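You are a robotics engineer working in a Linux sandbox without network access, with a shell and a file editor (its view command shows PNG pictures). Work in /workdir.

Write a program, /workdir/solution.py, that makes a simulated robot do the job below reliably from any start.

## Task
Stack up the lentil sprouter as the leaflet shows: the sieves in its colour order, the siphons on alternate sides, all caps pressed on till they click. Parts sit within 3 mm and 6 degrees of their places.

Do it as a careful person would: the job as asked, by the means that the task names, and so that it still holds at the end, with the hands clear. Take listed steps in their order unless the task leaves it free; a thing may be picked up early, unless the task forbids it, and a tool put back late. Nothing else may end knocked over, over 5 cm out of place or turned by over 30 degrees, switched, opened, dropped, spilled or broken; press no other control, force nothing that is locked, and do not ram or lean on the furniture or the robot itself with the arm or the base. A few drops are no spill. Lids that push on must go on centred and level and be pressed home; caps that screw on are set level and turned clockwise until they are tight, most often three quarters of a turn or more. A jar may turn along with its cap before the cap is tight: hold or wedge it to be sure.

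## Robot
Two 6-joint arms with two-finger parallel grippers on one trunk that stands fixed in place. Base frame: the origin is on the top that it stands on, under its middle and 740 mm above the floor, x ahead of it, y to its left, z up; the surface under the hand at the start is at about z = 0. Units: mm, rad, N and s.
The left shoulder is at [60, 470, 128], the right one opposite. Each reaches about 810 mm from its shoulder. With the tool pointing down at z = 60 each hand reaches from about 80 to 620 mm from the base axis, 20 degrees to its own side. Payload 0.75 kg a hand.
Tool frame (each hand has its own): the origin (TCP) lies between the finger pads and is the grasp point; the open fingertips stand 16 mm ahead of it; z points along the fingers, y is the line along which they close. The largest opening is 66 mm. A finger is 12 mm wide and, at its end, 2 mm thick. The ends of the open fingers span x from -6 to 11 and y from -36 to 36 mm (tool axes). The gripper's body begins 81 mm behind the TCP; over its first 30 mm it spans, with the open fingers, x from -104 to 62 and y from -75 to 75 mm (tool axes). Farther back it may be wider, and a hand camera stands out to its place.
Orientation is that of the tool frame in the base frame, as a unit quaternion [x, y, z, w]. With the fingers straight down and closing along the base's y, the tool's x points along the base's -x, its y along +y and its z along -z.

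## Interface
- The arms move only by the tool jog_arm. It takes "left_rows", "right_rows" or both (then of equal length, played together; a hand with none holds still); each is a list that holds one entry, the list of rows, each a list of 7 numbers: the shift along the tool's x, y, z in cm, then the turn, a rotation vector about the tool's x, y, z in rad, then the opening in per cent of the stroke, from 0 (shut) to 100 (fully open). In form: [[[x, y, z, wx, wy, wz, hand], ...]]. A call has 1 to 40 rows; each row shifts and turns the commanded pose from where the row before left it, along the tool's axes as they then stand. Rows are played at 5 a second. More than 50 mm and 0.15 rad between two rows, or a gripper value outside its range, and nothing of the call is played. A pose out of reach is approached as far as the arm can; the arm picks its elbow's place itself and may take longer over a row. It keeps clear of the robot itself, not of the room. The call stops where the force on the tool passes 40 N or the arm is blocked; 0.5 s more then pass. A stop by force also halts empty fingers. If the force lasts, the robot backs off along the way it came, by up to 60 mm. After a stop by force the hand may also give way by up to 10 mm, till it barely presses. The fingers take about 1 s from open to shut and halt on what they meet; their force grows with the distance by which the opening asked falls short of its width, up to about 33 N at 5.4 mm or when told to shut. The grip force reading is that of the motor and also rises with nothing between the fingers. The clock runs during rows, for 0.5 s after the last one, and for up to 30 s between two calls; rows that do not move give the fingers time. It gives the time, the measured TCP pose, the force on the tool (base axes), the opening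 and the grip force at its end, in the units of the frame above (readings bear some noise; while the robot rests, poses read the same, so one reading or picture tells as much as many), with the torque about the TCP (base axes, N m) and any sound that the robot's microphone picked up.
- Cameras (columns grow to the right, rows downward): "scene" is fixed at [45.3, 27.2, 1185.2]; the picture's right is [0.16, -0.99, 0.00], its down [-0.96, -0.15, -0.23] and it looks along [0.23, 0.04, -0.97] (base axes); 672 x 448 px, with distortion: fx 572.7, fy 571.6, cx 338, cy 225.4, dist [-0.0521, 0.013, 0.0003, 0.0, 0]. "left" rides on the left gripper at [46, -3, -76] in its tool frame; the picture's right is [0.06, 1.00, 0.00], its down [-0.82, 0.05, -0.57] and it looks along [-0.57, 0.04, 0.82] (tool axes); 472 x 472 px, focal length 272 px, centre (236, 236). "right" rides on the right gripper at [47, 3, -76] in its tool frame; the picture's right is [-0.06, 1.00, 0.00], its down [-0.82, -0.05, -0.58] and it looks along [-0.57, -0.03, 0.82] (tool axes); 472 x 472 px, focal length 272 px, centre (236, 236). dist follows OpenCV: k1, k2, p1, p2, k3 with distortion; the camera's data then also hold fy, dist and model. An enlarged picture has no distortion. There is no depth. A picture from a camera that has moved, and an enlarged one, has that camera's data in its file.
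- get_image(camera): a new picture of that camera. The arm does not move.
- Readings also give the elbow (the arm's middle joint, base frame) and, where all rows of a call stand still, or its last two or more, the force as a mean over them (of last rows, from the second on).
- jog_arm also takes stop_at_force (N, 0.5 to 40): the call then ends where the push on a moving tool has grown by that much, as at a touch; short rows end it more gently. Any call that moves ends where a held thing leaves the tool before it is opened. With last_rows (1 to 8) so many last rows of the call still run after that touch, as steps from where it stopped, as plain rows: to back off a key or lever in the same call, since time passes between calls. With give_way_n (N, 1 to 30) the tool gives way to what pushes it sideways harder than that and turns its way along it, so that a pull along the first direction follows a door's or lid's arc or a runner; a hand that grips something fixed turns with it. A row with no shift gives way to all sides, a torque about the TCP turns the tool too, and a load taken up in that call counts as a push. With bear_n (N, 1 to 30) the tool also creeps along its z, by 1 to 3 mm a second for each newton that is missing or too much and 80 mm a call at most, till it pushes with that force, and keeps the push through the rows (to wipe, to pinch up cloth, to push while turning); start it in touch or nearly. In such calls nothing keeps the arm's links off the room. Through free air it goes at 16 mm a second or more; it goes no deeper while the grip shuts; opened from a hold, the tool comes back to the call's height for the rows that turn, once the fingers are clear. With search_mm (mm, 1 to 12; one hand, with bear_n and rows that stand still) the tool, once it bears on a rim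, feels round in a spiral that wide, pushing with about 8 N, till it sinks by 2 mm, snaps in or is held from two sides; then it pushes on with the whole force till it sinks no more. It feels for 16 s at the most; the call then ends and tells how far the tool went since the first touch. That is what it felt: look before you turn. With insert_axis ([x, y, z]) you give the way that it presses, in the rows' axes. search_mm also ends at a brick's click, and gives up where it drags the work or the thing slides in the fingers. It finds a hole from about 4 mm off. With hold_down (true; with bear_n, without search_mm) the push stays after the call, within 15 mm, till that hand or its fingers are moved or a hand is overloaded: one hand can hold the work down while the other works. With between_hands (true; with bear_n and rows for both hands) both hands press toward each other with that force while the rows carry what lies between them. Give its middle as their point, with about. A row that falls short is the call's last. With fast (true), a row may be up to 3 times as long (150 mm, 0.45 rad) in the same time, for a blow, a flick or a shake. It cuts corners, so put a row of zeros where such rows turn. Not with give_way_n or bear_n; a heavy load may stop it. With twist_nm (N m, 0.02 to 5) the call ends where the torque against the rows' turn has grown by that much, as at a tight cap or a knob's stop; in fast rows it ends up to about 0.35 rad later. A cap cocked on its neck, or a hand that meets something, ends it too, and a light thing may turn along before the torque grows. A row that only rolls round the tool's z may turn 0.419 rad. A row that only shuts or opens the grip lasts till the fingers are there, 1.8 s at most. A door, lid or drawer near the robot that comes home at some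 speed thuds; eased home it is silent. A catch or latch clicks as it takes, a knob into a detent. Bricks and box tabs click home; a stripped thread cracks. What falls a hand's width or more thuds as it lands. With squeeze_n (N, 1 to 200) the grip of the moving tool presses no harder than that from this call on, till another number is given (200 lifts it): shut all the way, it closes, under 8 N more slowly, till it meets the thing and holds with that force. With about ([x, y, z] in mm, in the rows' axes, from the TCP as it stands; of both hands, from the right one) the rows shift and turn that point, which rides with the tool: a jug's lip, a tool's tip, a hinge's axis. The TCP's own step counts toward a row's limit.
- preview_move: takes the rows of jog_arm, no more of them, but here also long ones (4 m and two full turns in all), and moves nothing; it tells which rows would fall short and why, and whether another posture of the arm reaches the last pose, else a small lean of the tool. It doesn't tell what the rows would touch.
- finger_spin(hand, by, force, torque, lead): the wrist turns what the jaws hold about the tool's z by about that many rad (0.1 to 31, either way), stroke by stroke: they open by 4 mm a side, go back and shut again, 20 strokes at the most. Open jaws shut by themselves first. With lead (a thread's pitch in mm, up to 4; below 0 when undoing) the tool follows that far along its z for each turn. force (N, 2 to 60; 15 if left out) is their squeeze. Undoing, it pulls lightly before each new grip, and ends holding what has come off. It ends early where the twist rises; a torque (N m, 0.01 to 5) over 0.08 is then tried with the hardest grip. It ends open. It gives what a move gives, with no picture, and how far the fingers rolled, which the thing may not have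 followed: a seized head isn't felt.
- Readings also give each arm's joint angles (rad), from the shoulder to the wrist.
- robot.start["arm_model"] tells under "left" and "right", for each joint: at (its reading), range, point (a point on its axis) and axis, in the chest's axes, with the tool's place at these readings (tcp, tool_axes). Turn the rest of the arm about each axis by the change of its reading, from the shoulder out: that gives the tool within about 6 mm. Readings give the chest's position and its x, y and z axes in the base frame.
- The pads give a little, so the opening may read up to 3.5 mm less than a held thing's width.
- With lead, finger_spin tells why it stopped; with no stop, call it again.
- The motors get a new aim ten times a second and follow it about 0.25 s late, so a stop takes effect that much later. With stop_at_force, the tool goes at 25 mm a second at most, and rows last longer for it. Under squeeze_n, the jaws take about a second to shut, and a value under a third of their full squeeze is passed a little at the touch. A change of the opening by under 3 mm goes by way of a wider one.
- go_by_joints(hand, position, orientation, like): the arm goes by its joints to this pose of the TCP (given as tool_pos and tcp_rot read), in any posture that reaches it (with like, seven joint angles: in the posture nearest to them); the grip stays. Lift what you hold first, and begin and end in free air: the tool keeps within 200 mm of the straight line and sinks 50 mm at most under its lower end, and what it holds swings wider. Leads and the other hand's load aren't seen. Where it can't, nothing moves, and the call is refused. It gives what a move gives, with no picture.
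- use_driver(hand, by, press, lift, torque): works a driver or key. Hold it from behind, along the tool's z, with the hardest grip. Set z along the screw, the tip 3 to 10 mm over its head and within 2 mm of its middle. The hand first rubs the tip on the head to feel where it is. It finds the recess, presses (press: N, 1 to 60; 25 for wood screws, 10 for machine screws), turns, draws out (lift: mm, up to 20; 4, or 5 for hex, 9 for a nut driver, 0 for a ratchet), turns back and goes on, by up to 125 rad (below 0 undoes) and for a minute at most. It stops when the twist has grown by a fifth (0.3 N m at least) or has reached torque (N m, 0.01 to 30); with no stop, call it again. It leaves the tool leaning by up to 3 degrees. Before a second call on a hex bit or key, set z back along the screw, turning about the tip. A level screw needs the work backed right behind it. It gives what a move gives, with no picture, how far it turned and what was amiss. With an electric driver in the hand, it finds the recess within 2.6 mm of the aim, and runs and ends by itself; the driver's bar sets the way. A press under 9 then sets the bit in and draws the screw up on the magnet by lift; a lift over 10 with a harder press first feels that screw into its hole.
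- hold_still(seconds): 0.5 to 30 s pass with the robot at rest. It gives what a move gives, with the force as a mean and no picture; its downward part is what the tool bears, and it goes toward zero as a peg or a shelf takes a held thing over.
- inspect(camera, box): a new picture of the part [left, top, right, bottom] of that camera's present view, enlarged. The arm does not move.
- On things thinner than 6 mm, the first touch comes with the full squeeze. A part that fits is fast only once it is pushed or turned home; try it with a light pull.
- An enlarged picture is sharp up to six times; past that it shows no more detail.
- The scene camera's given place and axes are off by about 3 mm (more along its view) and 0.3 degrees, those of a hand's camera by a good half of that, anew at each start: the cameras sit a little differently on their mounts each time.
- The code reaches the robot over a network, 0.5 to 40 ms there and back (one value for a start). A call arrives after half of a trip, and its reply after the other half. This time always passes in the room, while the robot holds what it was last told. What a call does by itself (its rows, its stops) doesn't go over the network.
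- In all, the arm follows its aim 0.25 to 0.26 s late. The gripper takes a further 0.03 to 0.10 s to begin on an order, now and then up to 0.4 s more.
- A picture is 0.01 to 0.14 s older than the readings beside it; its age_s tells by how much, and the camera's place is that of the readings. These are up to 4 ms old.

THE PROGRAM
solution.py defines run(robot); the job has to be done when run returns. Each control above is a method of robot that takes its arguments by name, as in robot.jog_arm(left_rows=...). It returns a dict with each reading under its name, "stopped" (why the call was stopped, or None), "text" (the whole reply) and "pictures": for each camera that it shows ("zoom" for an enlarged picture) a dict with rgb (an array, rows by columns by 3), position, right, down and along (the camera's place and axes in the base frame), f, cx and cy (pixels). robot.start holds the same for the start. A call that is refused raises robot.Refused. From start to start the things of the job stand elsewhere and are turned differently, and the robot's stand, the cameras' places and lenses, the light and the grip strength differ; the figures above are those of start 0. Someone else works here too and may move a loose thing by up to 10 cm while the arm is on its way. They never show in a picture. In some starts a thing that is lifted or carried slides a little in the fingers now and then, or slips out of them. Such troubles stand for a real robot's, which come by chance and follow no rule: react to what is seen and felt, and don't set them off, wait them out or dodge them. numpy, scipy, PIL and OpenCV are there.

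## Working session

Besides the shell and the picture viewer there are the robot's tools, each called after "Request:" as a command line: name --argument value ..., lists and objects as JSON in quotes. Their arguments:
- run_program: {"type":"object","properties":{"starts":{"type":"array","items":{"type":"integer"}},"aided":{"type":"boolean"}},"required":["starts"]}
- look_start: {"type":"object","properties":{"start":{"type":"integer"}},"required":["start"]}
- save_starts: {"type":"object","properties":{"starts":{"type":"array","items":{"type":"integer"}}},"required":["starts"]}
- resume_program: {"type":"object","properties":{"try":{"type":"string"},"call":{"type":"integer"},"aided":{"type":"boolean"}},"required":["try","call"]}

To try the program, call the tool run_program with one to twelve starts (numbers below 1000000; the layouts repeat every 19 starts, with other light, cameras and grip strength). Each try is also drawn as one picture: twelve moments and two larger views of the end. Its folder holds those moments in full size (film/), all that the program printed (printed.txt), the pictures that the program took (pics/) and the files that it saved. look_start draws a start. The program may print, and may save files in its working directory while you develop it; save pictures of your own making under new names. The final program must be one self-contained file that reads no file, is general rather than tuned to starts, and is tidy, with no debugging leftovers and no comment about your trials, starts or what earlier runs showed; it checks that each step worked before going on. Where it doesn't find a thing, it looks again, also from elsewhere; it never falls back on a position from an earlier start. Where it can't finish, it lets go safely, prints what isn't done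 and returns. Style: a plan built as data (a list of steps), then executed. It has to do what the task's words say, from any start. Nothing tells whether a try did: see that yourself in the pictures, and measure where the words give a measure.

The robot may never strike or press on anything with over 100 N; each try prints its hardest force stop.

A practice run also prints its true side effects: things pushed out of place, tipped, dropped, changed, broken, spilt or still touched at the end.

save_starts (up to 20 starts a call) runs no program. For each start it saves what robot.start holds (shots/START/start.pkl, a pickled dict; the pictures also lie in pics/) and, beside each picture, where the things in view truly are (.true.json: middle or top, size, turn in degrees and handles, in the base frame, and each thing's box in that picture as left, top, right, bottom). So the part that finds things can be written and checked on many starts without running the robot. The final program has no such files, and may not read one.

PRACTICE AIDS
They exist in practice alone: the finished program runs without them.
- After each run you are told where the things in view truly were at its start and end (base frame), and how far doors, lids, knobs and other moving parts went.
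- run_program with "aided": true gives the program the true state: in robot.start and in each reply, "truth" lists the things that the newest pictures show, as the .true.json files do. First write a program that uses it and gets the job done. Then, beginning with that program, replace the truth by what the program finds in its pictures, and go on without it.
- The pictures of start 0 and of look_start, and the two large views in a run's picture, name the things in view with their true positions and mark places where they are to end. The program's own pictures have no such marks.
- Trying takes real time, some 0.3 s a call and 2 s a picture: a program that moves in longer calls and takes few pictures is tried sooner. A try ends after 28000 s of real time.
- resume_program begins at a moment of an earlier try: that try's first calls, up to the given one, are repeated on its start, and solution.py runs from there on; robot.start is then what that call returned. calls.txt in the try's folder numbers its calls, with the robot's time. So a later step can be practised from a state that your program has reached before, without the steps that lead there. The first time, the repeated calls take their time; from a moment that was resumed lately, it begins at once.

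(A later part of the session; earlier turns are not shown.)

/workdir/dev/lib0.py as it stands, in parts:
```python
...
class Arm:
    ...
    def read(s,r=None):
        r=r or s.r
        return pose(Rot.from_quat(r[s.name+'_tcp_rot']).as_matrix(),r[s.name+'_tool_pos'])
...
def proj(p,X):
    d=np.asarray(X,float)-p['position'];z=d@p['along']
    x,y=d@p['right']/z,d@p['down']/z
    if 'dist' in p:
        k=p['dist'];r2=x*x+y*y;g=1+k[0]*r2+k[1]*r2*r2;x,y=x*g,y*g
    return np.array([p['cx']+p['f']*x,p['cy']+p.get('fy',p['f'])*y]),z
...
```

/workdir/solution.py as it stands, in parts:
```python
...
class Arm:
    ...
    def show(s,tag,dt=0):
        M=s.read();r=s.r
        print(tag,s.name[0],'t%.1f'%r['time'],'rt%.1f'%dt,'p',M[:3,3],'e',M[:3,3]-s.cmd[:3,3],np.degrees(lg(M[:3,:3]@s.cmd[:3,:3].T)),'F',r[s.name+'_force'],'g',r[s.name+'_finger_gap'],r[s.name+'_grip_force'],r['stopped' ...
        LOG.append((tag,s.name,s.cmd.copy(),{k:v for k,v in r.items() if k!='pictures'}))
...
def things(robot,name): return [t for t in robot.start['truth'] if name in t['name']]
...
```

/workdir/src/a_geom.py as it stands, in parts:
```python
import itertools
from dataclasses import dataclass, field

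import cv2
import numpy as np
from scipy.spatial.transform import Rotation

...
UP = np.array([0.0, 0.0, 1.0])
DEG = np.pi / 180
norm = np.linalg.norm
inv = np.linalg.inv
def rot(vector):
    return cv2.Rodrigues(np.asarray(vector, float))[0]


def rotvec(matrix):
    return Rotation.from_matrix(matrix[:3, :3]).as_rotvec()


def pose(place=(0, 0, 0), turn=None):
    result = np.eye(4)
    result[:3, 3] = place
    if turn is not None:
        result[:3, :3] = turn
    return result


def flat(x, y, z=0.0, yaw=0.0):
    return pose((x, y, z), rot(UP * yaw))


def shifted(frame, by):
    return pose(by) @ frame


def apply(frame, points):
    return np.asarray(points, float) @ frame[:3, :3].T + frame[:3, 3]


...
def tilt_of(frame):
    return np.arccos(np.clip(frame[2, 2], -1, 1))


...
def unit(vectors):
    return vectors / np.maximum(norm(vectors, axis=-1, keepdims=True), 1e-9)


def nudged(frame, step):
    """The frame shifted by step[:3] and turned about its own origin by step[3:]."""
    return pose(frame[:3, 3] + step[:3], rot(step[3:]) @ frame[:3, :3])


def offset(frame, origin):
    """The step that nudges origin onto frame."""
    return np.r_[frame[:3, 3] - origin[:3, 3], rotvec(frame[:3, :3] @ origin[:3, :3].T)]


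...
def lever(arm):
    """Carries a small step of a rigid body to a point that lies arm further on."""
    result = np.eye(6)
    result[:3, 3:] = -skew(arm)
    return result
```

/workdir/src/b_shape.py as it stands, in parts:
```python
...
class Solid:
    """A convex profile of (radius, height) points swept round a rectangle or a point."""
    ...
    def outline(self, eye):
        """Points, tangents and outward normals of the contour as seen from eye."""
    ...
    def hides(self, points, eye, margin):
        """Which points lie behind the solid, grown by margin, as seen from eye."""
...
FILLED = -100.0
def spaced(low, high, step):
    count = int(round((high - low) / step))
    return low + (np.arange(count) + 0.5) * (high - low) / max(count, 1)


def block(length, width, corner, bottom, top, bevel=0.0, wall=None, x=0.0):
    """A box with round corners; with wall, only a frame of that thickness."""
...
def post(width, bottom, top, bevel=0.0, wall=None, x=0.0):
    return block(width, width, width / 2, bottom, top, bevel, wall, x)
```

```bash
cd /workdir && python3 - <<'E'
s=open('src/b_shape.py').read()
s=s.rstrip('\n')+'''


@dataclass(eq=False)
class Shape:
    name: str
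    tint: tuple             # how its red, green and blue differ from those of the table
    solids: list            # what stands out from the background
    marks: list = ()        # details that show by their shading alone
    clear: list = ()        # what is there but does not show
    period: float = 0.0     # the turn after which its outline is the same; 0 if round
    level: float = 0.0      # the height of its outline as seen from above

    def __post_init__(self):
        self.tint = unit(np.array(self.tint, float))
        self.opaque = [*self.solids, *self.marks]
        self.hull = np.array([[*s.centre, *s.core, *s.profile.min(0), *s.profile.max(0)]
                              for s in (*self.opaque, *self.clear)])
        self.skin = np.vstack([s.rings[0][::7] for s in (*self.solids, *self.clear)])


WHITE, GREEN = (0, 0.5, 1), (-1, 1, 0.2)
RIM, FOOT, FLOOR = 40.0, 7.0, 9.0
SIPHON_X, SIPHON_TOP, BED_X = 42.0, 20.5, -17.5
LID_TOP, COLLAR_X, COLLAR_TOP, VENT_X, VENT_TOP = 11.0, -36.0, 20.0, 39.0, 21.0
FUNNEL_NECK, FUNNEL_TIP = 31.2, 41.8

PAN = Shape("drip pan", GREEN,
            [block(120, 85, 2, 10, RIM, 0.8, 3.2), block(140, 105, 12, 0, 10)],
            period=np.pi, level=8)
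TRAY = Shape("tray", WHITE, [block(120.2, 85.2, 8.2, 36.4, RIM, 0.2, 2.95)],
             [block(2.2, 75.4, 1, FLOOR, 16, 0.6, x=23), post(7.7, FLOOR, SIPHON_TOP, 1, x=SIPHON_X)],
             [block(120, 85, 8, FOOT, RIM, wall=3), block(113, 78, 5, 0, FLOOR)],
             period=np.pi, level=39)
LID = Shape("lid", GREEN, [block(120, 85, 1.5, FOOT, LID_TOP, 0.8), block(113, 78, 3, 0, FOOT)],
            [post(20.7, LID_TOP, COLLAR_TOP, 0.5, 4, x=COLLAR_X),
             post(7.7, LID_TOP, VENT_TOP, 1, x=VENT_X), block(14, 34, 4, LID_TOP, 29.7, 2.2)],
            period=np.pi, level=8)
FUNNEL = Shape("funnel", WHITE,
               [Solid([(FILLED, 0), (25, 0), (25, 14.6), (9.4, FUNNEL_NECK), (FILLED, FUNNEL_NECK)])],
               [post(12, FUNNEL_NECK, FUNNEL_TIP, 1)], level=10)
CAP = Shape("siphon cap", (0.6, -1, -0.3), [post(15, 0, 18, 1)], level=9)
VENT = Shape("vent cap", WHITE, [post(21.4, 0, 14.4, 1)], level=7)
LEAFLET = Shape("leaflet", WHITE, [block(420, 297, 1, -2, 0)], clear=[block(420, 297, 1, -40, 0)])
SIEVES = [Shape(colour + " sieve", tint, [block(76, 76, 5.7, 0, 5)], [post(11.8, 5, 18.4, 0.8)],
                period=np.pi / 2, level=3)
          for colour, tint in (("blue", (-1, 0, 1)), ("green", GREEN), ("orange", (1, 0.3, -0.3)),
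                               ("purple", (-0.3, -0.5, 1)), ("yellow", (0.3, 1, -0.3)))]


'''
open('src/b_shape.py','w').write(s)
E
cat > src/c_fit.py <<'E'
# ---------------------------------------------------------------- fitting shapes to a picture

class View:
    """A picture without distortion, and the camera that took it."""

    def __init__(self, picture, lens):
        self.rgb = picture["rgb"].astype(np.float32)
        self.focal = picture["f"]
        self.centre = np.array([picture["cx"], picture["cy"]]) - 0.5
        self.lens = lens
        self.camera = lens.frame
        self.blocked = np.zeros(self.rgb.shape[:2], np.uint8)
        self.balls = np.zeros((0, 4))

    @property
    def eye(self):
        return self.camera[:3, 3]

    def local(self, points):
        return (points - self.eye) @ self.camera[:3, :3]

    def pixels(self, points):
        local = self.local(points)
        return self.centre + self.focal * local[..., :2] / np.maximum(local[..., 2:], 1.0)

    def scale(self, point):
        """Pixels to a millimetre at that point."""
        return self.focal / max(self.local(point)[2], 60.0)

    def shows(self, pixels, border=2):
        size = np.array(self.blocked.shape[::-1])
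        whole = np.clip(np.round(pixels), 0, size - 1).astype(int)
        inside = ((pixels >= border) & (pixels <= size - 1 - border)).all(-1)
        return inside & (self.blocked[whole[..., 1], whole[..., 0]] == 0)

    def sees(self, points, covers=()):
        """Which points are in the picture, with neither an arm nor a cover before them."""
        seen = self.shows(self.pixels(points))
        rays, centres = points[seen] - self.eye, self.balls[:, :3] - self.eye
        along = unit(rays) @ centres.T
        seen[seen] = ~(((centres ** 2).sum(1) - along ** 2 < self.balls[:, 3] ** 2)
                       & (along < norm(rays, axis=1)[:, None]) & (along > 0)).any(1)
        seen[seen] = ~hidden_by(covers, points[seen], self.eye, 1.0)
        return seen


def camera_of(picture):
    axes = np.array([picture[name] for name in ("right", "down", "along")]).T
    return pose(picture["position"], Rotation.from_matrix(axes).as_matrix())


def sample(image, pixels):
    """Values of image between its pixels; pixels is rows x columns x 2."""
    return cv2.remap(image, pixels.astype(np.float32), None, cv2.INTER_LINEAR,
                     borderMode=cv2.BORDER_REPLICATE)


def hidden_by(bodies, points, eye, margin):
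    hidden = np.zeros(len(points), bool)
    for shape, frame in bodies:
        back = inv(frame)
        for solid in shape.opaque:
            hidden |= solid.hides(apply(back, points), apply(back, eye), margin)
    return hidden


def contour(view, shape, frame, covers=()):
    """The visible outline: points, normals in the picture, tints, and its share of the whole."""
    eye = apply(inv(frame), view.eye)
    pieces = [solid.outline(eye) for solid in shape.opaque]
    points, tangents, outward = (np.vstack(columns) @ frame[:3, :3].T for columns in zip(*pieces))
    points += frame[:3, 3]
    tinted = np.arange(len(points)) < sum(len(piece[0]) for piece in pieces[:len(shape.solids)])
    pixels = view.pixels(points)
    normals = unit(view.pixels(points + 0.1 * tangents) - pixels)[:, ::-1] * (1, -1)
    normals *= np.sign((normals * (view.pixels(points + 0.1 * outward) - pixels)).sum(1))[:, None]
    facing = ~hidden_by([(shape, frame)], points, view.eye, -0.15)
    seen = facing & view.sees(points, covers)
    return points[seen], normals[seen], np.outer(tinted[seen], shape.tint), seen.sum() / facing.sum()


def edges_across(view, pixels, normals, tints, reach):
    """The strongest colour steps on each normal: their distances (pixels) and merits (0 to 1)."""
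    steps = np.arange(-np.ceil(reach) - 1.5, np.ceil(reach) + 2, 0.5)
    lines = pixels[:, None] + steps[:, None] * normals[:, None]
    sideways = (normals[:, ::-1] * (1, -1))[:, None]
    colours = sum(sample(view.rgb, lines + k * sideways) for k in (-1.2, 0, 1.2)) / 3
    change = (colours[:, :-3] - colours[:, 3:]) / (
        (colours[:, :-3] + colours[:, 3:]).mean(2, keepdims=True) / 2 + 25)
    change = 1.8 * change - 0.8 * change.mean(2, keepdims=True)
    size = norm(change, axis=2)
    left, middle, right = size[:, :-2], size[:, 1:-1], size[:, 2:]
    peak = (middle >= left) & (middle > right) & (middle > 0.05) & view.shows(lines[:, 2:-3], 1)
    agrees = (change[:, 1:-1] * tints[:, None]).sum(2) / (middle + 1e-6)
    merits = peak * middle / (middle + 0.2) * np.clip(0.55 + 2 * agrees, 0.15, 1)
    places = steps[2:-3] + 0.25 + 0.25 * (left - right) / np.minimum(left + right - 2 * middle, -1e-6)
    best = np.argsort(-merits, axis=1)[:, :5]
    merits = np.take_along_axis(merits, best, 1)
    return np.where(merits > 0, np.take_along_axis(places, best, 1), 0), merits


def edge_rates(view, points, normals, origin):
    """How far each outline point moves along its normal (pixels) as its body is nudged."""
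    local = view.local(points)
    slope = np.c_[normals, -(normals * local[:, :2]).sum(1) / local[:, 2]] * view.focal / local[:, 2:]
    slope = slope @ view.camera[:3, :3].T
    return np.c_[slope, np.cross(points - origin, slope)]


@dataclass
class Fit:
    pose: np.ndarray
    support: float = 0.0        # share of the visible outline that lies on an edge
    detail: float = 0.0         # how strongly the marks show
    share: float = 0.0          # share of the outline that is visible
    count: int = 0              # visible outline points
    colour: np.ndarray = None
    information: np.ndarray = None
    pull: np.ndarray = None


def fit(view, shape, guess, doubt, covers, start, reach):
    """Moves a shape from start until its outline lies on edges.

    guess and its covariance doubt hold the result in place where the picture does not.
    """
    frame, stiffness = start, inv(doubt)
    scale = view.scale(frame[:3, 3])
    finest = max(0.7, 0.22 * scale)
    for widths in np.geomspace(max(reach * 0.6, finest), finest, 12).reshape(3, 4):
        points, normals, tints, share = contour(view, shape, frame, covers)
        pixels, tinted = view.pixels(points), tints.any(1)
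        if tinted.sum() < 6:
            return Fit(frame)
        places, merits = edges_across(view, pixels, normals, tints, 2 * widths[0] + 1)
        rates = edge_rates(view, points, normals, frame[:3, 3])
        strayed, step, rows = offset(frame, guess), np.zeros(6), np.arange(len(points))
        for width in np.repeat(widths, 2):
            misses = places - (rates @ step)[:, None]
            likely = merits * np.exp(-0.5 * (misses / width) ** 2)
            chosen = likely.argmax(1)
            weights = likely[rows, chosen] / width ** 2
            information = rates.T @ (rates * weights[:, None])
            step = np.linalg.solve(information + stiffness,
                                   rates.T @ (weights * places[rows, chosen]) - stiffness @ strayed)
        frame = nudged(frame, step)
    matched = likely.max(1)
    inside = sample(view.rgb, (pixels - 1.5 * scale * normals)[None, tinted])[0]
    return Fit(frame, np.minimum(matched[tinted] / 0.4, 1).mean(),
               matched[~tinted].sum() / ((~tinted).sum() + 10), share, len(points),
               np.median(inside, 0), information, stiffness @ (strayed + step))


def slopes(rgb, tint, blur):
    """The directions in which a picture loses that tint; clear edges all count alike."""
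    likeness = np.log(rgb + 25) @ (1.8 * tint - 0.8 * tint.mean()).astype(np.float32)
    slope = -np.dstack(np.gradient(cv2.GaussianBlur(likeness, (0, 0), blur))[::-1])
    return slope / (norm(slope, axis=2, keepdims=True) + np.float32(0.07 / blur))


def starts_near(view, shape, guess, doubt, covers):
    """The likeliest poses on a grid that spans the doubt, and the grid's pitch in pixels."""
    points, normals, tints, _ = contour(view, shape, guess, covers)
    picked = np.flatnonzero(tints.any(1))
    picked = picked[::len(picked) // 70 + 1]
    if len(picked) < 6:
        return [], 0.0
    points, normals = points[picked], normals[picked]
    root = np.linalg.cholesky(doubt)
    _, sizes, ways = np.linalg.svd(edge_rates(view, points, normals, guess[:3, 3]) @ root)
    sizes *= np.sqrt(2 / len(points))
    if sizes[0] < 1.5:
        return [guess], 1 + 2 * sizes[0]
    pitch = max(2.0, np.prod(sizes[:3] + 1) ** (1 / 3) / 4)
    grid = np.array(list(itertools.product(*[
        np.arange(-int(3.5 * size / pitch), int(3.5 * size / pitch) + 1) * pitch / size
        for size in sizes[:3]])))
    steps = grid @ ways[:3] @ root.T
    turns = Rotation.from_rotvec(steps[:, 3:]).as_matrix().transpose(0, 2, 1)
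    pixels = view.pixels((points - guess[:3, 3]) @ turns + (guess[:3, 3] + steps[:, :3])[:, None])
    scores = (sample(slopes(view.rgb, shape.tint, 0.6 * pitch), pixels) * normals).sum(2).mean(1)
    scores -= 0.004 * (grid ** 2).sum(1)
    starts = []
    while len(starts) < 3 and scores.max() > 0.05:
        best = scores.argmax()
        starts.append(nudged(guess, steps[best]))
        scores[scores < 0.6 * scores[best]] = 0
        scores[norm((grid - grid[best]) * sizes[:3], axis=1) < 2.2 * pitch] = 0
    return starts, 2 * pitch + sizes[3]


def locate(view, shape, guess, doubt, covers=()):
    starts, reach = starts_near(view, shape, guess, doubt, covers)
    return max((fit(view, shape, guess, doubt, covers, start, reach) for start in starts),
               key=lambda result: result.support, default=Fit(guess))


def likely_places(view, shape, most):
    """Poses on the table where the picture looks like this shape, the best first."""
    cell = 1.5
    grid = np.dstack(np.meshgrid(*[np.arange(low, high, cell) for low, high in TABLE], [shape.level]))
    pixels = view.pixels(grid)
    shown = view.shows(pixels)
    if shown.sum() < 500:
        return []
    part = np.ix_(*[np.arange(kept.min(), kept.max() + 1) for kept in np.nonzero(shown)])
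    slope = slopes(sample(view.rgb, pixels[part]), shape.tint, 1.5) * shown[part][..., None]
    pieces = [solid.outline(UP * 1e4 + 1) for solid in shape.solids]
    points, _, outward = (np.vstack(columns)[:, :2] for columns in zip(*pieces))
    outward = unit(outward)
    half = int(norm(points, axis=1).max() / cell) + 3
    slope = cv2.copyMakeBorder(slope, half, half, half, half, cv2.BORDER_CONSTANT)
    yaws, scores = np.arange(0, max(shape.period, DEG), 5 * DEG), []
    for yaw in yaws:
        turn = rot(UP * yaw)[:2, :2].T
        columns, rows = np.round((points + outward) @ turn / cell).astype(int).T + half
        stencil = np.zeros((2 * half + 1, 2 * half + 1, 2), np.float32)
        np.add.at(stencil, (rows, columns), outward @ turn / len(points))
        scores.append(cv2.matchTemplate(slope, stencil, cv2.TM_CCORR))
    best, places = np.max(scores, axis=0), []
    while len(places) < most and best.max() > 0.12:
        row, column = np.unravel_index(best.argmax(), best.shape)
        yaw = yaws[np.argmax([score[row, column] for score in scores])]
        places.append(flat(*grid[part][row, column, :2], 0, yaw))
        cv2.circle(best, (int(column), int(row)), half // 2 + 3, 0, -1)
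    return places


E
cat >> src/a_geom.py <<'E'
def spread(shift, turn):
    """A covariance of small steps from standard deviations, each one number or three."""
    return np.diag(np.r_[np.ones(3) * shift, np.ones(3) * turn] ** 2)


def twice(turn):
    """Turns both halves of a small step into other axes."""
    return np.kron(np.eye(2), turn[:3, :3])


E
cat > src/d_arm.py <<'E'
# ---------------------------------------------------------------- the arms

AXES = np.array([(0, 0, 1), (0, 1, 0), (0, 1, 0), (0, 0, 1), (0, 1, 0), (0, 0, 1)], float)
LINKS = np.array([(0, 0, 0), (59.55, 0, 300), (0, 0, 200), (0, 0, 100), (0, 0, 104.8), (0, 0, 95)])
LOWEST = np.array([-2.9, -1.2, 0.36, -2.9, 0.25, -2.9])
HIGHEST = np.array([2.9, 1.17, 2.75, 2.9, 2.12, 2.9])
DOWN = np.diag([-1.0, 1.0, -1.0, 1.0])
STROKE = 66.0
TABLE = ((20, 720), (-600, 720))

# What is unknown of an arm: its joints' zeros, their bending under load, where its base
# stands, and a remainder at the tool that changes from place to place.
ZEROS, BENDING, BASE, SLACK = slice(0, 6), slice(6, 12), slice(12, 15), slice(15, 21)
SLACK_DOUBT = spread(0.8, 0.25 * DEG)
ARM_DOUBT = block_diag(spread(np.array([1.5, 1, 1]) * DEG, np.array([3.5, 2.5, 2.5]) * DEG),
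                       spread(0.05 * DEG, 0.4 * DEG), np.diag([6, 6, 4]) ** 2, SLACK_DOUBT)


def chain(joints):
    """The tool's pose and the joints' places and axes, all from the shoulder."""
    turn, place, places, axes = np.eye(3), np.zeros(3), [], []
    for axis, link, angle in zip(AXES, LINKS, joints):
        places.append(place)
        axes.append(turn @ axis)
        turn = turn @ rot(axis * angle)
        place = place + turn @ link
    return pose(place, turn), np.array(places), np.array(axes)


def unchain(tool):
    """Joint angles for a tool pose; beyond reach the elbow comes out straight."""
    x, y, z = tool[:3, 3] - LINKS[4:, 2].sum() * tool[:3, 2]
    upper, fore, kink = norm(LINKS[1]), LINKS[2:4, 2].sum(), np.arctan2(*LINKS[1, ::2])
    cosine = (x * x + y * y + z * z - upper ** 2 - fore ** 2) / (2 * upper * fore)
    elbow = np.arccos(np.clip(cosine, -1, 1))
    waist = np.arctan2(y, x)
    raised = np.arctan2(np.hypot(x, y), z) - np.arctan2(np.sin(elbow), upper / fore + np.cos(elbow))
    wrist = (rot(UP * waist) @ rot(AXES[1] * (raised + elbow))).T @ tool[:3, :3]
    return np.array([waist, raised - kink, elbow + kink, np.arctan2(wrist[1, 2], wrist[0, 2]),
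                     tilt_of(wrist), np.arctan2(wrist[2, 1], -wrist[2, 0])])


def loads(joints):
    """The hand's weight as a torque on each joint, in hand weights times 100 mm."""
    _, places, axes = chain(joints)
    arms = places[5] - places
    return (axes[:, 1] * arms[:, 0] - axes[:, 0] * arms[:, 1]) / 100


def sag_and_friction(joints):
    """How far each joint hangs from its aim, and how far to either side of that it sticks."""
    load = loads(joints)
    return (load * (0, 4.9, 2, 8, 3, 0) / 1000,
            ((2, 4.5, 3, 2, 3, 2.5) + abs(load) * (0, 3.2, 1, 2, 1, 0)) / 1000)


def hand_balls(gap):
    """Balls (centre and radius, in the tool's frame) that fill the fingers and the hand."""
    balls = [(x, side * (gap / 2 + y), 15 - back, radius)
             for side in (1, -1) for back in (0, 5, 11, 19, 29, 42)
             for radius in [0.9 + 0.17 * back]
             for x, y in ((-1.9 - 0.36 * back + radius, radius),
                          (8 + 0.19 * back - radius, 1.6 + 0.48 * back - radius))]
    balls += [(x, side * (gap / 2 + y), z, 19) for side in (1, -1)
              for x, y, z in ((-15, 15, -52), (5, 22, -52), (-12, 26, -80), (8, 26, -80))]
    balls += [(0, y, -115, 34) for y in (-40, 0, 40)]
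    balls += [(40, 0, -98, 22), (-50, 0, -125, 25), (-80, 0, -112, 33), (0, 0, -160, 40)]
    return np.array(balls)


FINGER = np.array([(8.6, -0.4, 16.4), (8.6, 2.4, 16.4), (-2.8, -0.4, 16.4), (-30, -0.4, -55),
                   (19, 22, -40), (29, 50, -55), (-45, 50, -55)])


class Arm:
    """One arm: its readings, the pose that it is told, and the errors of its model."""

    def __init__(self, cell, name, side):
        self.cell, self.name, self.side = cell, name, side
        self.shoulder = np.array([60.0, 470.0 * side, 128.0])
        self.errors = np.zeros(len(ARM_DOUBT))
        self.slot = cell.belief.enrol(self, ARM_DOUBT)
        self.aim = None
        self.opening = self.gap = STROKE
        self.load = None
        start = cell.robot.start
        self.joints = self.told(self.tool_in(start))
        self.mount = inv(self.tool_in(start)) @ camera_of(start["pictures"][name])
        self.lens = Body(cell.belief, self.mount, spread(1.8, 0.25 * DEG), self)

    def tool_in(self, reply):
        return pose(reply[self.name + "_tool_pos"],
                    Rotation.from_quat(reply[self.name + "_tcp_rot"]).as_matrix())

    def told(self, tool):
        """The joint angles that the robot itself links with a tool pose."""
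        return unchain(shifted(tool, -self.shoulder))

    def nominal(self, joints):
        return shifted(chain(joints)[0], self.shoulder)

    def tool_at(self, joints):
        """Where the tool truly is at these readings."""
        bent = joints + self.errors[ZEROS] + self.errors[BENDING] * loads(joints)
        return nudged(shifted(self.nominal(bent), self.errors[BASE]), self.errors[SLACK])

    def joints_for(self, tool):
        """The readings at which the tool truly has this pose."""
        bent = self.told(shifted(nudged(tool, -self.errors[SLACK]), -self.errors[BASE]))
        joints = bent - self.errors[ZEROS]
        return joints - self.errors[BENDING] * loads(joints)

    @property
    def frame(self):
        return self.tool_at(self.joints)

    def rates(self):
        tool, places, axes = chain(self.joints + self.errors[ZEROS])
        by_joint = np.vstack([np.cross(axes, tool[:3, 3] - places).T, axes.T])
        rates = np.zeros((6, len(self.cell.belief.doubt)))
        rates[:, self.slot] = np.c_[by_joint, by_joint * loads(self.joints), np.eye(6, 3), np.eye(6)]
        return rates

    def correct(self, step):
        self.errors += step

    def note(self, tool):
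        """Takes in a reading of the tool's pose."""
        joints = self.told(tool)
        way = norm((joints - self.joints) * (400, 400, 300, 200, 200, 100))
        kept = np.exp(-way / 2000 - (way / 200) ** 2)
        self.errors[SLACK] *= kept
        self.cell.belief.fade(self.slot[SLACK], kept, SLACK_DOUBT)
        self.joints = joints

    def balls(self, joints, gap):
        """Balls that fill the hand and, after them, the arm."""
        tool, places, _ = chain(joints + self.errors[ZEROS])
        base = self.shoulder + self.errors[BASE]
        hand = hand_balls(round(gap))
        limbs = base + np.vstack([np.linspace(places[4], places[2], 7),
                                  np.linspace(places[2], places[0], 6)[1:]])
        return np.c_[np.vstack([apply(self.tool_at(joints), hand[:, :3]), limbs]),
                     np.r_[hand[:, 3], np.full(len(limbs), 42)]]

    def line(self, *tools):
        """Joint angles along straight lines through these tool poses."""
        path = [self.joints_for(tools[0])]
        for start, end in zip(tools, tools[1:]):
            step = offset(end, start)
            count = int(norm(step * (1, 1, 1, 200, 200, 200)) / 15) + 1
            path += [self.joints_for(nudged(start, step * k / count)) for k in range(1, count + 1)]
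        return path

    def aims_along(self, path, pace):
        """One aim a row that takes the joints along path in spite of sag and friction."""
        path = np.array([self.joints, *path])
        path = np.vstack([np.linspace(a, b, 5) for a, b in zip(path, path[1:])])
        tools = [chain(joints)[0] for joints in path]
        steps = np.array([offset(b, a) for a, b in zip(tools, tools[1:])])
        lengths = np.max([norm(steps[:, :3], axis=1), 300 * norm(steps[:, 3:], axis=1),
                          280 * abs(np.diff(path, axis=0)).max(1)], axis=0)
        marks = np.r_[0, np.cumsum(lengths + 1e-9)]
        speeds = [0.35, 0.7, *np.ones(max(0, int(np.ceil(marks[-1] / pace - 2.2)))), 0.7, 0.35, 0.1]
        lead = self.told(self.aim) - self.joints + sag_and_friction(self.joints)[0]
        aims, last = [], self.joints
        for mark in np.cumsum(speeds) / sum(speeds) * marks[-1]:
            joints = np.array([np.interp(mark, marks, angles) for angles in path.T])
            sag, friction = sag_and_friction(joints)
            stuck = np.clip(lead, -friction - 0.004, friction + 0.004) * np.exp(-30 * abs(joints - last))
            lead = np.clip(lead + 4 * (joints - last),
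                           np.minimum(-friction, stuck), np.maximum(friction, stuck))
            aims.append(joints - sag + lead)
            last = joints
        return aims

    def play(self, aims, **options):
        """Sends joint aims as rows, rounded as the robot rounds them."""
        for first in range(0, len(aims), 40):
            rows = []
            for joints in aims[first:first + 40]:
                step = inv(self.aim) @ self.nominal(joints)
                shift, turn = np.round(step[:3, 3] / 10, 2), np.round(rotvec(step), 4)
                self.aim = self.aim @ pose(10 * shift, rot(turn))
                rows.append([float(v) for v in (*shift, *turn, 100 * self.opening / STROKE)])
            reply = self.cell.call("jog_arm", **{self.name + "_rows": [rows]}, **options)
            if options or reply["stopped"] or any("out of reach" in key for key in reply):
                self.aim, self.in_step = self.nominal(self.joints), False
                if not options:
                    raise Trouble(f"the {self.name} arm stopped short: {reply['stopped']}")
        return reply

    def follow(self, path, pace=36.0):
        return self.play(self.aims_along(path, pace))

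    def move(self, *tools, pace=12.0):
        return self.follow(self.line(self.frame, *tools)[1:], pace)

    def grip(self, opening):
        rows = int(abs(opening - self.gap) / 12) + 3
        self.opening = opening
        return self.play([self.told(self.aim)] * rows)

    def get_in_step(self):
        """Makes the robot's commanded pose known again; needs free air round the hand."""
        self.aim = self.nominal(self.joints - sag_and_friction(self.joints)[0])
        self.cell.call("go_by_joints", hand=self.name, position=self.aim[:3, 3].tolist(),
                       orientation=Rotation.from_matrix(self.aim[:3, :3]).as_quat().tolist())
        self.in_step = True

    def posture(self, bearing, radius, height, lean=0.0, roll=0.0):
        """Joint angles by degrees toward the other arm, reach, height, outward lean and roll."""
        turn = rot(AXES[1] * -lean * DEG) @ DOWN[:3, :3] @ rot(UP * roll * self.side * DEG)
        return unchain(flat(0, 0, 0, -self.side * bearing * DEG)
                       @ pose((radius, 0, height - self.shoulder[2]), turn))


E
python3 - <<'E'
import re
s=open('/workdir/src/a_geom.py').read()
s=s.replace("from dataclasses import dataclass, field\n","from dataclasses import dataclass\nfrom functools import cache\n").replace("from scipy.spatial","from scipy.linalg import block_diag\nfrom scipy.spatial")
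open('/workdir/src/a_geom.py','w').write(s)
s=open('/workdir/src/d_arm.py').read()
s=s.replace("def hand_balls","@cache\ndef hand_balls").replace("        self.aim = None\n","").replace("        self.mount = inv","        self.aim, self.in_step = self.tool_in(start), False\n        self.mount = inv")
open('/workdir/src/d_arm.py','w').write(s)
E
python3 -c "
import pickle
s=pickle.load(open('/workdir/shots/5/start.pkl','rb'))
print({k:(v if k!='rgb' else v.shape) for k,v in s['pictures']['left'].items()})
print({k:(v if k!='rgb' else v.shape) for k,v in s['pictures']['scene'].items()})
import numpy as np
for i in range(0,19):
    s=pickle.load(open(f'/workdir/shots/{i}/start.pkl','rb'));print(i,s['left_tool_pos'],s['right_tool_pos'],s['pictures']['scene']['position'].round(),round(s['pictures']['scene']['f']))
"
```

```text
{'position': array([324.5, 193.1, 292.8]), 'right': array([-0.0585,  0.9982,  0.0083]), 'down': array([0.8221, 0.0434, 0.5676]), 'along': array([ 0.5663,  0.0401, -0.8232]), 'f': 271.8, 'cx': 236.0, 'cy': 236.0, 'age_s': 0.022, 'rgb': (472, 472, 3)}
{'position': array([-197.2, -729. , 1208.5]), 'right': array([ 0.7698, -0.6383,  0.    ]), 'down': array([-0.5031, -0.6067, -0.6154]), 'along': array([ 0.3928,  0.4737, -0.7882]), 'f': 572.7, 'cx': 338.0, 'cy': 225.4, 'fy': 571.6, 'dist': array([-0.0521,  0.013 ,  0.0003,  0.    ,  0.    ]), 'model': 'radial', 'age_s': 0.047, 'rgb': (448, 672, 3)}
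0 [327.9, 360.6, 285.7] [289.8, -11.7, 214.2] [  45.   27. 1185.] 573
1 [295.1, 389.1, 324.0] [396.0, -470.2, 205.0] [ -406. -1155.  1194.] 573
2 [331.6, 256.1, 284.0] [352.8, -33.3, 213.5] [-408. -918. 1471.] 573
3 [333.0, 449.2, 282.1] [395.7, -469.9, 204.3] [  12. -529.  995.] 501
4 [324.0, 265.1, 268.9] [289.7, 2.1, 214.3] [-112. -968. 1007.] 573
5 [370.4, 194.6, 215.7] [332.2, -122.1, 214.9] [-197. -729. 1208.] 573
6 [321.4, 268.8, 290.3] [395.5, -469.9, 204.6] [-276. -811. 1096.] 573
7 [306.5, 179.0, 255.9] [286.2, -45.9, 244.2] [ -71.  415. 1054.] 497
8 [280.9, 420.2, 300.4] [395.7, -469.9, 205.0] [-152. -546.  849.] 476
9 [316.1, 318.1, 316.2] [289.6, 0.4, 214.1] [ -30. -597.  940.] 504
10 [413.1, 349.5, 244.5] [288.7, -25.3, 260.5] [  37.   81. 1134.] 573
11 [282.2, 214.8, 302.4] [290.3, 3.6, 213.4] [ -89. -667.  879.] 513
12 [330.3, 373.3, 263.0] [289.5, -10.3, 214.0] [  24.   68. 1169.] 573
13 [350.8, 229.1, 244.2] [336.4, -110.9, 236.9] [ -20. -942.  480.] 573
14 [392.3, 448.8, 259.6] [289.7, -4.8, 213.5] [-186.  561.  738.] 529
15 [317.7, 355.3, 340.3] [395.8, -470.2, 204.4] [  38.  275. 1166.] 541
16 [415.4, 373.4, 255.2] [287.2, -40.2, 258.7] [-78. 388. 996.] 521
17 [432.7, 361.0, 236.7] [289.8, -1.0, 213.7] [-162. -898. 1056.] 573
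18 [426.2, 319.0, 216.8] [343.5, -85.7, 215.3] [  68.   41. 1179.] 554
```

```bash
cd /workdir && cat runs/003_start10/pics/000_scene.json | tr -d ' \n' | cut -c1-400; echo; cat runs/003_start10/pics/011_zoom.json | tr -d ' \n'; echo
cat > src/e_belief.py <<'E'
# ---------------------------------------------------------------- what is believed

class Trouble(Exception):
    """A step did not work; it may be tried again."""


class Belief:
    """One Kalman filter over the errors of the arms, the cameras and the things."""

    def __init__(self):
        self.doubt = np.zeros((0, 0))
        self.members = []

    def enrol(self, member, doubt):
        self.members.append(member)
        self.doubt = block_diag(self.doubt, doubt)
        return np.arange(len(self.doubt) - len(doubt), len(self.doubt))

    def fade(self, slot, kept, fresh):
        self.doubt[slot] *= kept
        self.doubt[:, slot] *= kept
        self.doubt[np.ix_(slot, slot)] += (1 - kept ** 2) * fresh

    def loosen(self, bodies, doubt):
        """Allows that these bodies have moved as one, about the place of the first."""
        rates = np.zeros((len(self.doubt), 6))
        for body in bodies:
            rates[body.slot] = lever(body.local[:3, 3] - bodies[0].local[:3, 3])
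        self.doubt += rates @ doubt @ rates.T

    def between(self, body, other):
        """How the errors show in the pose of body relative to other, and that pose's doubt."""
        rates = body.rates() - lever(body.place - other.frame[:3, 3]) @ other.rates()
        return rates, rates @ self.doubt @ rates.T

    def absorb(self, rates, step, information, pull):
        """Takes in a fit that lay step away from what was expected; far ones count less."""
        noise = spread(0.15 + 0.05 * norm(step[:3]), 0.1 * DEG + 0.05 * norm(step[3:]))
        gain = self.doubt @ rates.T @ inv(np.eye(6) + information @ (rates @ self.doubt @ rates.T + noise))
        change = gain @ (information @ step + pull)
        self.doubt -= gain @ information @ rates @ self.doubt
        self.doubt = (self.doubt + self.doubt.T) / 2
        for member in self.members:
            member.correct(change[member.slot])


class Body:
    """Something with a pose, in the room or riding on a hand."""

    def __init__(self, belief, local, doubt, hand=None, shape=None):
        self.belief, self.local, self.hand, self.shape = belief, local, hand, shape
        self.slot = belief.enrol(self, doubt)
        self.merit = 0.0        # how well it has matched its shape
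        self.facing = 0.0       # how sure it is that its ends are not mixed up

    @property
    def frame(self):
        return self.hand.frame @ self.local if self.hand else self.local

    @property
    def place(self):
        return self.frame[:3, 3]

    def rates(self):
        if self.hand is None:
            return np.eye(6, len(self.belief.doubt), self.slot[0])
        tool = self.hand.frame
        rates = lever(self.place - tool[:3, 3]) @ self.hand.rates()
        rates[:, self.slot] = twice(tool)
        return rates

    def correct(self, step):
        self.local = nudged(self.local, step)

    def pass_to(self, hand):
        """From now on it rides on that hand or, with None, rests in the room."""
        frame, change = self.frame, np.eye(len(self.belief.doubt))
        change[self.slot] = (twice(hand.frame).T @ self.belief.between(self, hand)[0] if hand
                             else self.rates())
        self.belief.doubt = change @ self.belief.doubt @ change.T
        self.hand, self.local = hand, inv(hand.frame) @ frame if hand else frame


E
cat > src/f_cell.py <<'E'
# ---------------------------------------------------------------- looking

class Fingertips:
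    """The edges of the fingers that their own camera sees; it stands in for a Shape."""

    tint = -unit(np.ones(3))
    EDGES = (((7, 0, 15.8), (-0.9, 0, 15.8), (0, -1, 0)),
             ((-2.44, 0.15, 14.3), (-14.9, 3.6, -20.2), (0, -1, 0)),
             ((8.16, 1.98, 14.8), (12.72, 13.43, -9.2), (1, 0, 0)))

    def __init__(self, gap):
        self.gap = gap
        self.solids = self.opaque = [self]

    def outline(self, _):
        pieces = [np.array(np.broadcast_arrays(np.linspace(a, b, 16) + (0, self.gap / 2, 0),
                                               unit(np.subtract(b, a)), out)) * (1, side, 1)
                  for a, b, out in self.EDGES for side in (1, -1)]
        return np.concatenate(pieces, axis=1)

    @staticmethod
    def hides(points, *_):
        return np.zeros(len(points), bool)


ON_TABLE = spread((6, 6, 0.2), (0.002, 0.002, 0.1))


class Cell:
    """The robot and what it has seen of the table."""

    def __init__(self, robot):
        self.robot, self.belief = robot, Belief()
        self.overview = robot.start["pictures"]["scene"]
        self.lens = Body(self.belief, camera_of(self.overview), spread(4, 0.35 * DEG))
        self.arms = [Arm(self, "left", 1), Arm(self, "right", -1)]
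        self.things = []
        self.stack = []

    def call(self, name, **arguments):
        reply = getattr(self.robot, name)(**arguments)
        for arm in self.arms:
            arm.note(arm.tool_in(reply))
            arm.gap = reply[arm.name + "_finger_gap"]
        return reply

    def all_of(self, shape):
        return [thing for thing in self.things if thing.shape is shape]

    def view_from(self, arm):
        picture = self.robot.get_image(camera=arm.name)["pictures"][arm.name]
        arm.note(camera_of(picture) @ inv(arm.mount))
        view = View(picture, arm.lens)
        view.balls = np.vstack([a.balls(a.joints, a.gap) for a in self.arms if a is not arm])
        if arm.lens.merit < 3 and arm.gap > STROKE - 2:
            tips = Body(self.belief, np.eye(4), spread(0.05, 0.001), arm, Fingertips(arm.gap))
            arm.lens.merit += self.measure(view, tips).support
        for side in (1, -1):
            pixels = view.pixels(apply(arm.frame, (FINGER + (0, arm.gap / 2, 0)) * (1, side, 1)))
            cv2.fillConvexPoly(view.blocked, cv2.convexHull(np.round(pixels).astype(np.int32)), 1)
        return view

    def zoom(self, point, scale):
        """The scene camera's view round a point, with about scale pixels to a millimetre."""
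        whole = View(self.overview, self.lens)
        size = np.array(whole.blocked.shape[::-1])
        half = size / 2 * np.clip(whole.scale(point) / scale, 1 / 6, 1)
        aside = whole.pixels(point) - whole.centre
        bent = 1 + self.overview.get("dist", [0])[0] * min(norm(aside / whole.focal), 1) ** 2
        middle = np.clip(whole.centre + aside * bent, half, size - half)
        box = np.r_[middle - half, middle + half].round(1).tolist()
        view = View(self.robot.inspect(camera="scene", box=box)["pictures"]["zoom"], self.lens)
        view.balls = np.vstack([arm.balls(arm.joints, arm.gap) for arm in self.arms])
        return view

    def tiles(self):
        """Enlarged views that together show as much of the table as the scene camera can."""
        spots = np.array(list(itertools.product(*[spaced(low + 60, high - 60, 40)
                                                  for low, high in TABLE], [20])))
        whole = View(self.overview, self.lens)
        spots = spots[whole.shows(whole.pixels(spots), 20)]
        while len(spots):
            pixels = whole.pixels(spots)
            inner = np.outer([whole.scale(spot) for spot in spots], (250, 150))
            within = (abs(pixels[:, None] - pixels) < inner[:, None]).all(2)
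            best = (within.sum(1) * within[:, pixels.sum(1).argmin()]).argmax()
            yield self.zoom(spots[best], 1.1)
            spots = spots[~within[best]]

    def covers(self, view, frame, but=None):
        """The things that may stand between the camera and a pose."""
        ray = unit(view.eye - frame[:3, 3])
        return [(thing.shape, thing.frame) for thing in self.things if thing is not but
                and norm(np.cross(thing.place - frame[:3, 3], ray)) < thing.shape.skin.max() + 100]

    def measure(self, view, thing, enough=0.55):
        """Looks for a thing near its expected pose and, if it shows there, learns from that."""
        rates, doubt = self.belief.between(thing, view.lens)
        guess = thing.frame
        found = locate(view, thing.shape, guess, doubt + spread(0.2, 0.15 * DEG),
                       self.covers(view, guess, thing))
        if found.support > enough:
            trust = found.support * min(2.0, 150 / found.count)
            self.belief.absorb(rates, offset(found.pose, guess),
                               trust * found.information, trust * found.pull)
            view.camera = view.lens.frame
        return found


E
cat > dev/rec.py <<'E'

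import pickle,time,sys
np.set_printoptions(precision=2,suppress=True,linewidth=200)
class Rec:
    def __init__(s,robot):
        s._r=robot;s.start=robot.start;s.Refused=robot.Refused;s.log=[('start',{},s._strip(robot.start))]
    def _strip(s,r):
        return {**{k:v for k,v in r.items() if k!='pictures'},'pictures':{c:{k:v for k,v in p.items() if k!='rgb'} for c,p in (r.get('pictures') or {}).items()}}
    def __getattr__(s,n):
        if n.startswith('_'): raise AttributeError(n)
        def f(**kw):
            r=getattr(s._r,n)(**kw);s.log.append((n,kw,s._strip(r)));return r
        return f
    def save(s): pickle.dump(s.log,open('log.pkl','wb'))
E
cat > dev/s1.py <<'E'
SURVEY = ((0, 420, 230, 0, 0), (20, 400, 250, 10, 70), (35, 540, 260, 15, 0), (45, 400, 230, 0, -60),
          (60, 520, 280, 20, 0), (60, 380, 200, 0, 90), (55, 260, 230, -5, 0), (5, 260, 260, 0, 0))
def run(robot):
    robot=Rec(robot);cell=Cell(robot)
    for a in cell.arms:
        a.get_in_step();a.follow([a.posture(0,260,300)])
    for v in cell.tiles(): pass
    cell.zoom(np.array([620,160,130.]),.9)
    for a in cell.arms:
        for p in SURVEY:
            a.follow([a.posture(*p)]);cell.view_from(a)
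        print(a.lens.merit,offset(a.lens.local,a.mount))
    robot.save()
E
cat src/[a-f]*.py dev/rec.py dev/s1.py > solution.py; python3 -c "import solution"
```

```text
{"position":[37.2,81.2,1133.7],"right":[-0.2001,-0.9798,0.0],"down":[-0.9505,0.1941,-0.2426],"along":[0.2377,-0.0485,-0.9701],"f":572.7,"cx":338.0,"cy":225.4,"fy":571.6,"dist":[-0.0521,0.013,0.0003,0.0,0],"model":"radial","age_s":0.05}

{"position":[37.2,81.2,1133.7],"right":[-0.2001,-0.9798,0.0],"down":[-0.9505,0.1941,-0.2426],"along":[0.2377,-0.0485,-0.9701],"f":3002.2,"cx":864.1,"cy":54.5,"age_s":0.019}
```

Request:
run_program --starts '[0,5,6,11,12,13,14,15,16]' --aided true

```text
start 0: the program ran to its end; ended at 61 s after 47 calls; force stops 0; side effects: none; picture: runs/013_start0/film.png
truly, at the start (base frame, mm): 
truly, at the end (base frame, mm): 
3.0 [ 1.42 -0.55  0.4  -0.    0.    0.  ]
3.9518834466580204 [-0.49  0.8  -0.17  0.   -0.   -0.  ]

start 5: the program ran to its end; ended at 61 s after 45 calls; force stops 0; side effects: none; picture: runs/013_start5/film.png
truly, at the start (base frame, mm): 
truly, at the end (base frame, mm): 
3.9909800353869715 [-1.89 -0.88  3.17 -0.01 -0.   -0.  ]
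3.9898660840264997 [-1.18  2.04  0.36  0.   -0.    0.  ]

start 6: the program ran to its end; ended at 58 s after 45 calls; force stops 0; side effects: none; picture: runs/013_start6/film.png
truly, at the start (base frame, mm): 
truly, at the end (base frame, mm): 
3.0 [ 1.    0.29 -1.05 -0.01  0.   -0.  ]
3.992142525159772 [ 0.25  1.69  0.83  0.    0.   -0.  ]

start 11: the program ran to its end; ended at 60 s after 45 calls; force stops 0; side effects: none; picture: runs/013_start11/film.png
truly, at the start (base frame, mm): 
truly, at the end (base frame, mm): 
3.957253784766955 [ 1.67 -1.81 -3.42 -0.    0.    0.  ]
3.0 [-0.54 -0.7   0.79  0.    0.    0.  ]

start 12: the program ran to its end; ended at 61 s after 45 calls; force stops 0; side effects: none; picture: runs/013_start12/film.png
truly, at the start (base frame, mm): 
truly, at the end (base frame, mm): 
3.976599741086332 [ 2.75  0.55  0.47 -0.   -0.   -0.  ]
3.9828925246912075 [ 0.21  0.38 -0.57  0.    0.    0.  ]

start 13: the program ran to its end; ended at 61 s after 43 calls; force stops 0; side effects: none; picture: runs/013_start13/film.png
truly, at the start (base frame, mm): 
truly, at the end (base frame, mm): 
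3.9661983254332767 [-3.15  1.44  1.77 -0.    0.   -0.  ]
3.0 [-3.73  0.5   2.06  0.    0.    0.  ]

start 14: the program ran to its end; ended at 59 s after 45 calls; force stops 0; side effects: none; picture: runs/013_start14/film.png
truly, at the start (base frame, mm): 
truly, at the end (base frame, mm): 
3.9879433703375105 [ 0.16  0.89  0.74 -0.01 -0.   -0.  ]
3.0 [ 1.86 -0.54 -1.21  0.   -0.    0.01]

start 15: the program ran to its end; ended at 59 s after 48 calls; force stops 0; side effects: none; picture: runs/013_start15/film.png
truly, at the start (base frame, mm): 
truly, at the end (base frame, mm): 
3.0 [-0.68  0.36 -2.27 -0.   -0.   -0.01]
3.99945778561082 [-2.29  1.27  2.23  0.01  0.    0.  ]

start 16: the program ran to its end; ended at 61 s after 44 calls; force stops 0; side effects: none; picture: runs/013_start16/film.png
truly, at the start (base frame, mm): 
truly, at the end (base frame, mm): 
3.9598937428519103 [-1.29 -3.71 -1.49 -0.    0.   -0.  ]
3.970558779405087 [ 0.77  1.21 -2.13  0.    0.    0.  ]
```

```bash
cd /workdir; ls runs/013_start13/pics | tr '\n' ' ' | cut -c1-600; head -20 runs/013_start13/calls.txt | cut -c1-150
```

```text
000_left.json 000_left.png 000_right.json 000_right.png 000_scene.json 000_scene.png 006_zoom.json 006_zoom.png 007_zoom.json 007_zoom.png 008_zoom.json 008_zoom.png 009_zoom.json 009_zoom.png 010_zoom.json 010_zoom.png 011_zoom.json 011_zoom.png 012_zoom.json 012_zoom.png 014_left.json 014_left.png 017_left.json 017_left.png 019_left.json 019_left.png 022_left.json 022_left.png 024_left.json 024_left.png 027_left.json 027_left.png 029_left.json 029_left.png 032_left.json 032_left.png 034_right.json 034_right.png 037_right.json 037_right.png 039_right.json 039_right.png 042_right.json 042_righ
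1 0.8 s go_by_joints
2 3.3 s jog_arm
3 4.1 s go_by_joints
4 7.4 s jog_arm
5 7.5 s inspect
6 7.5 s inspect
7 7.6 s inspect
8 7.6 s inspect
9 7.7 s inspect
10 7.7 s inspect
11 7.8 s inspect
12 9.9 s jog_arm
13 9.9 s get_image
14 13.7 s jog_arm
15 13.8 s get_image
16 16.9 s jog_arm
17 17.0 s get_image
18 19.7 s jog_arm
19 19.8 s get_image
20 23.3 s jog_arm
```

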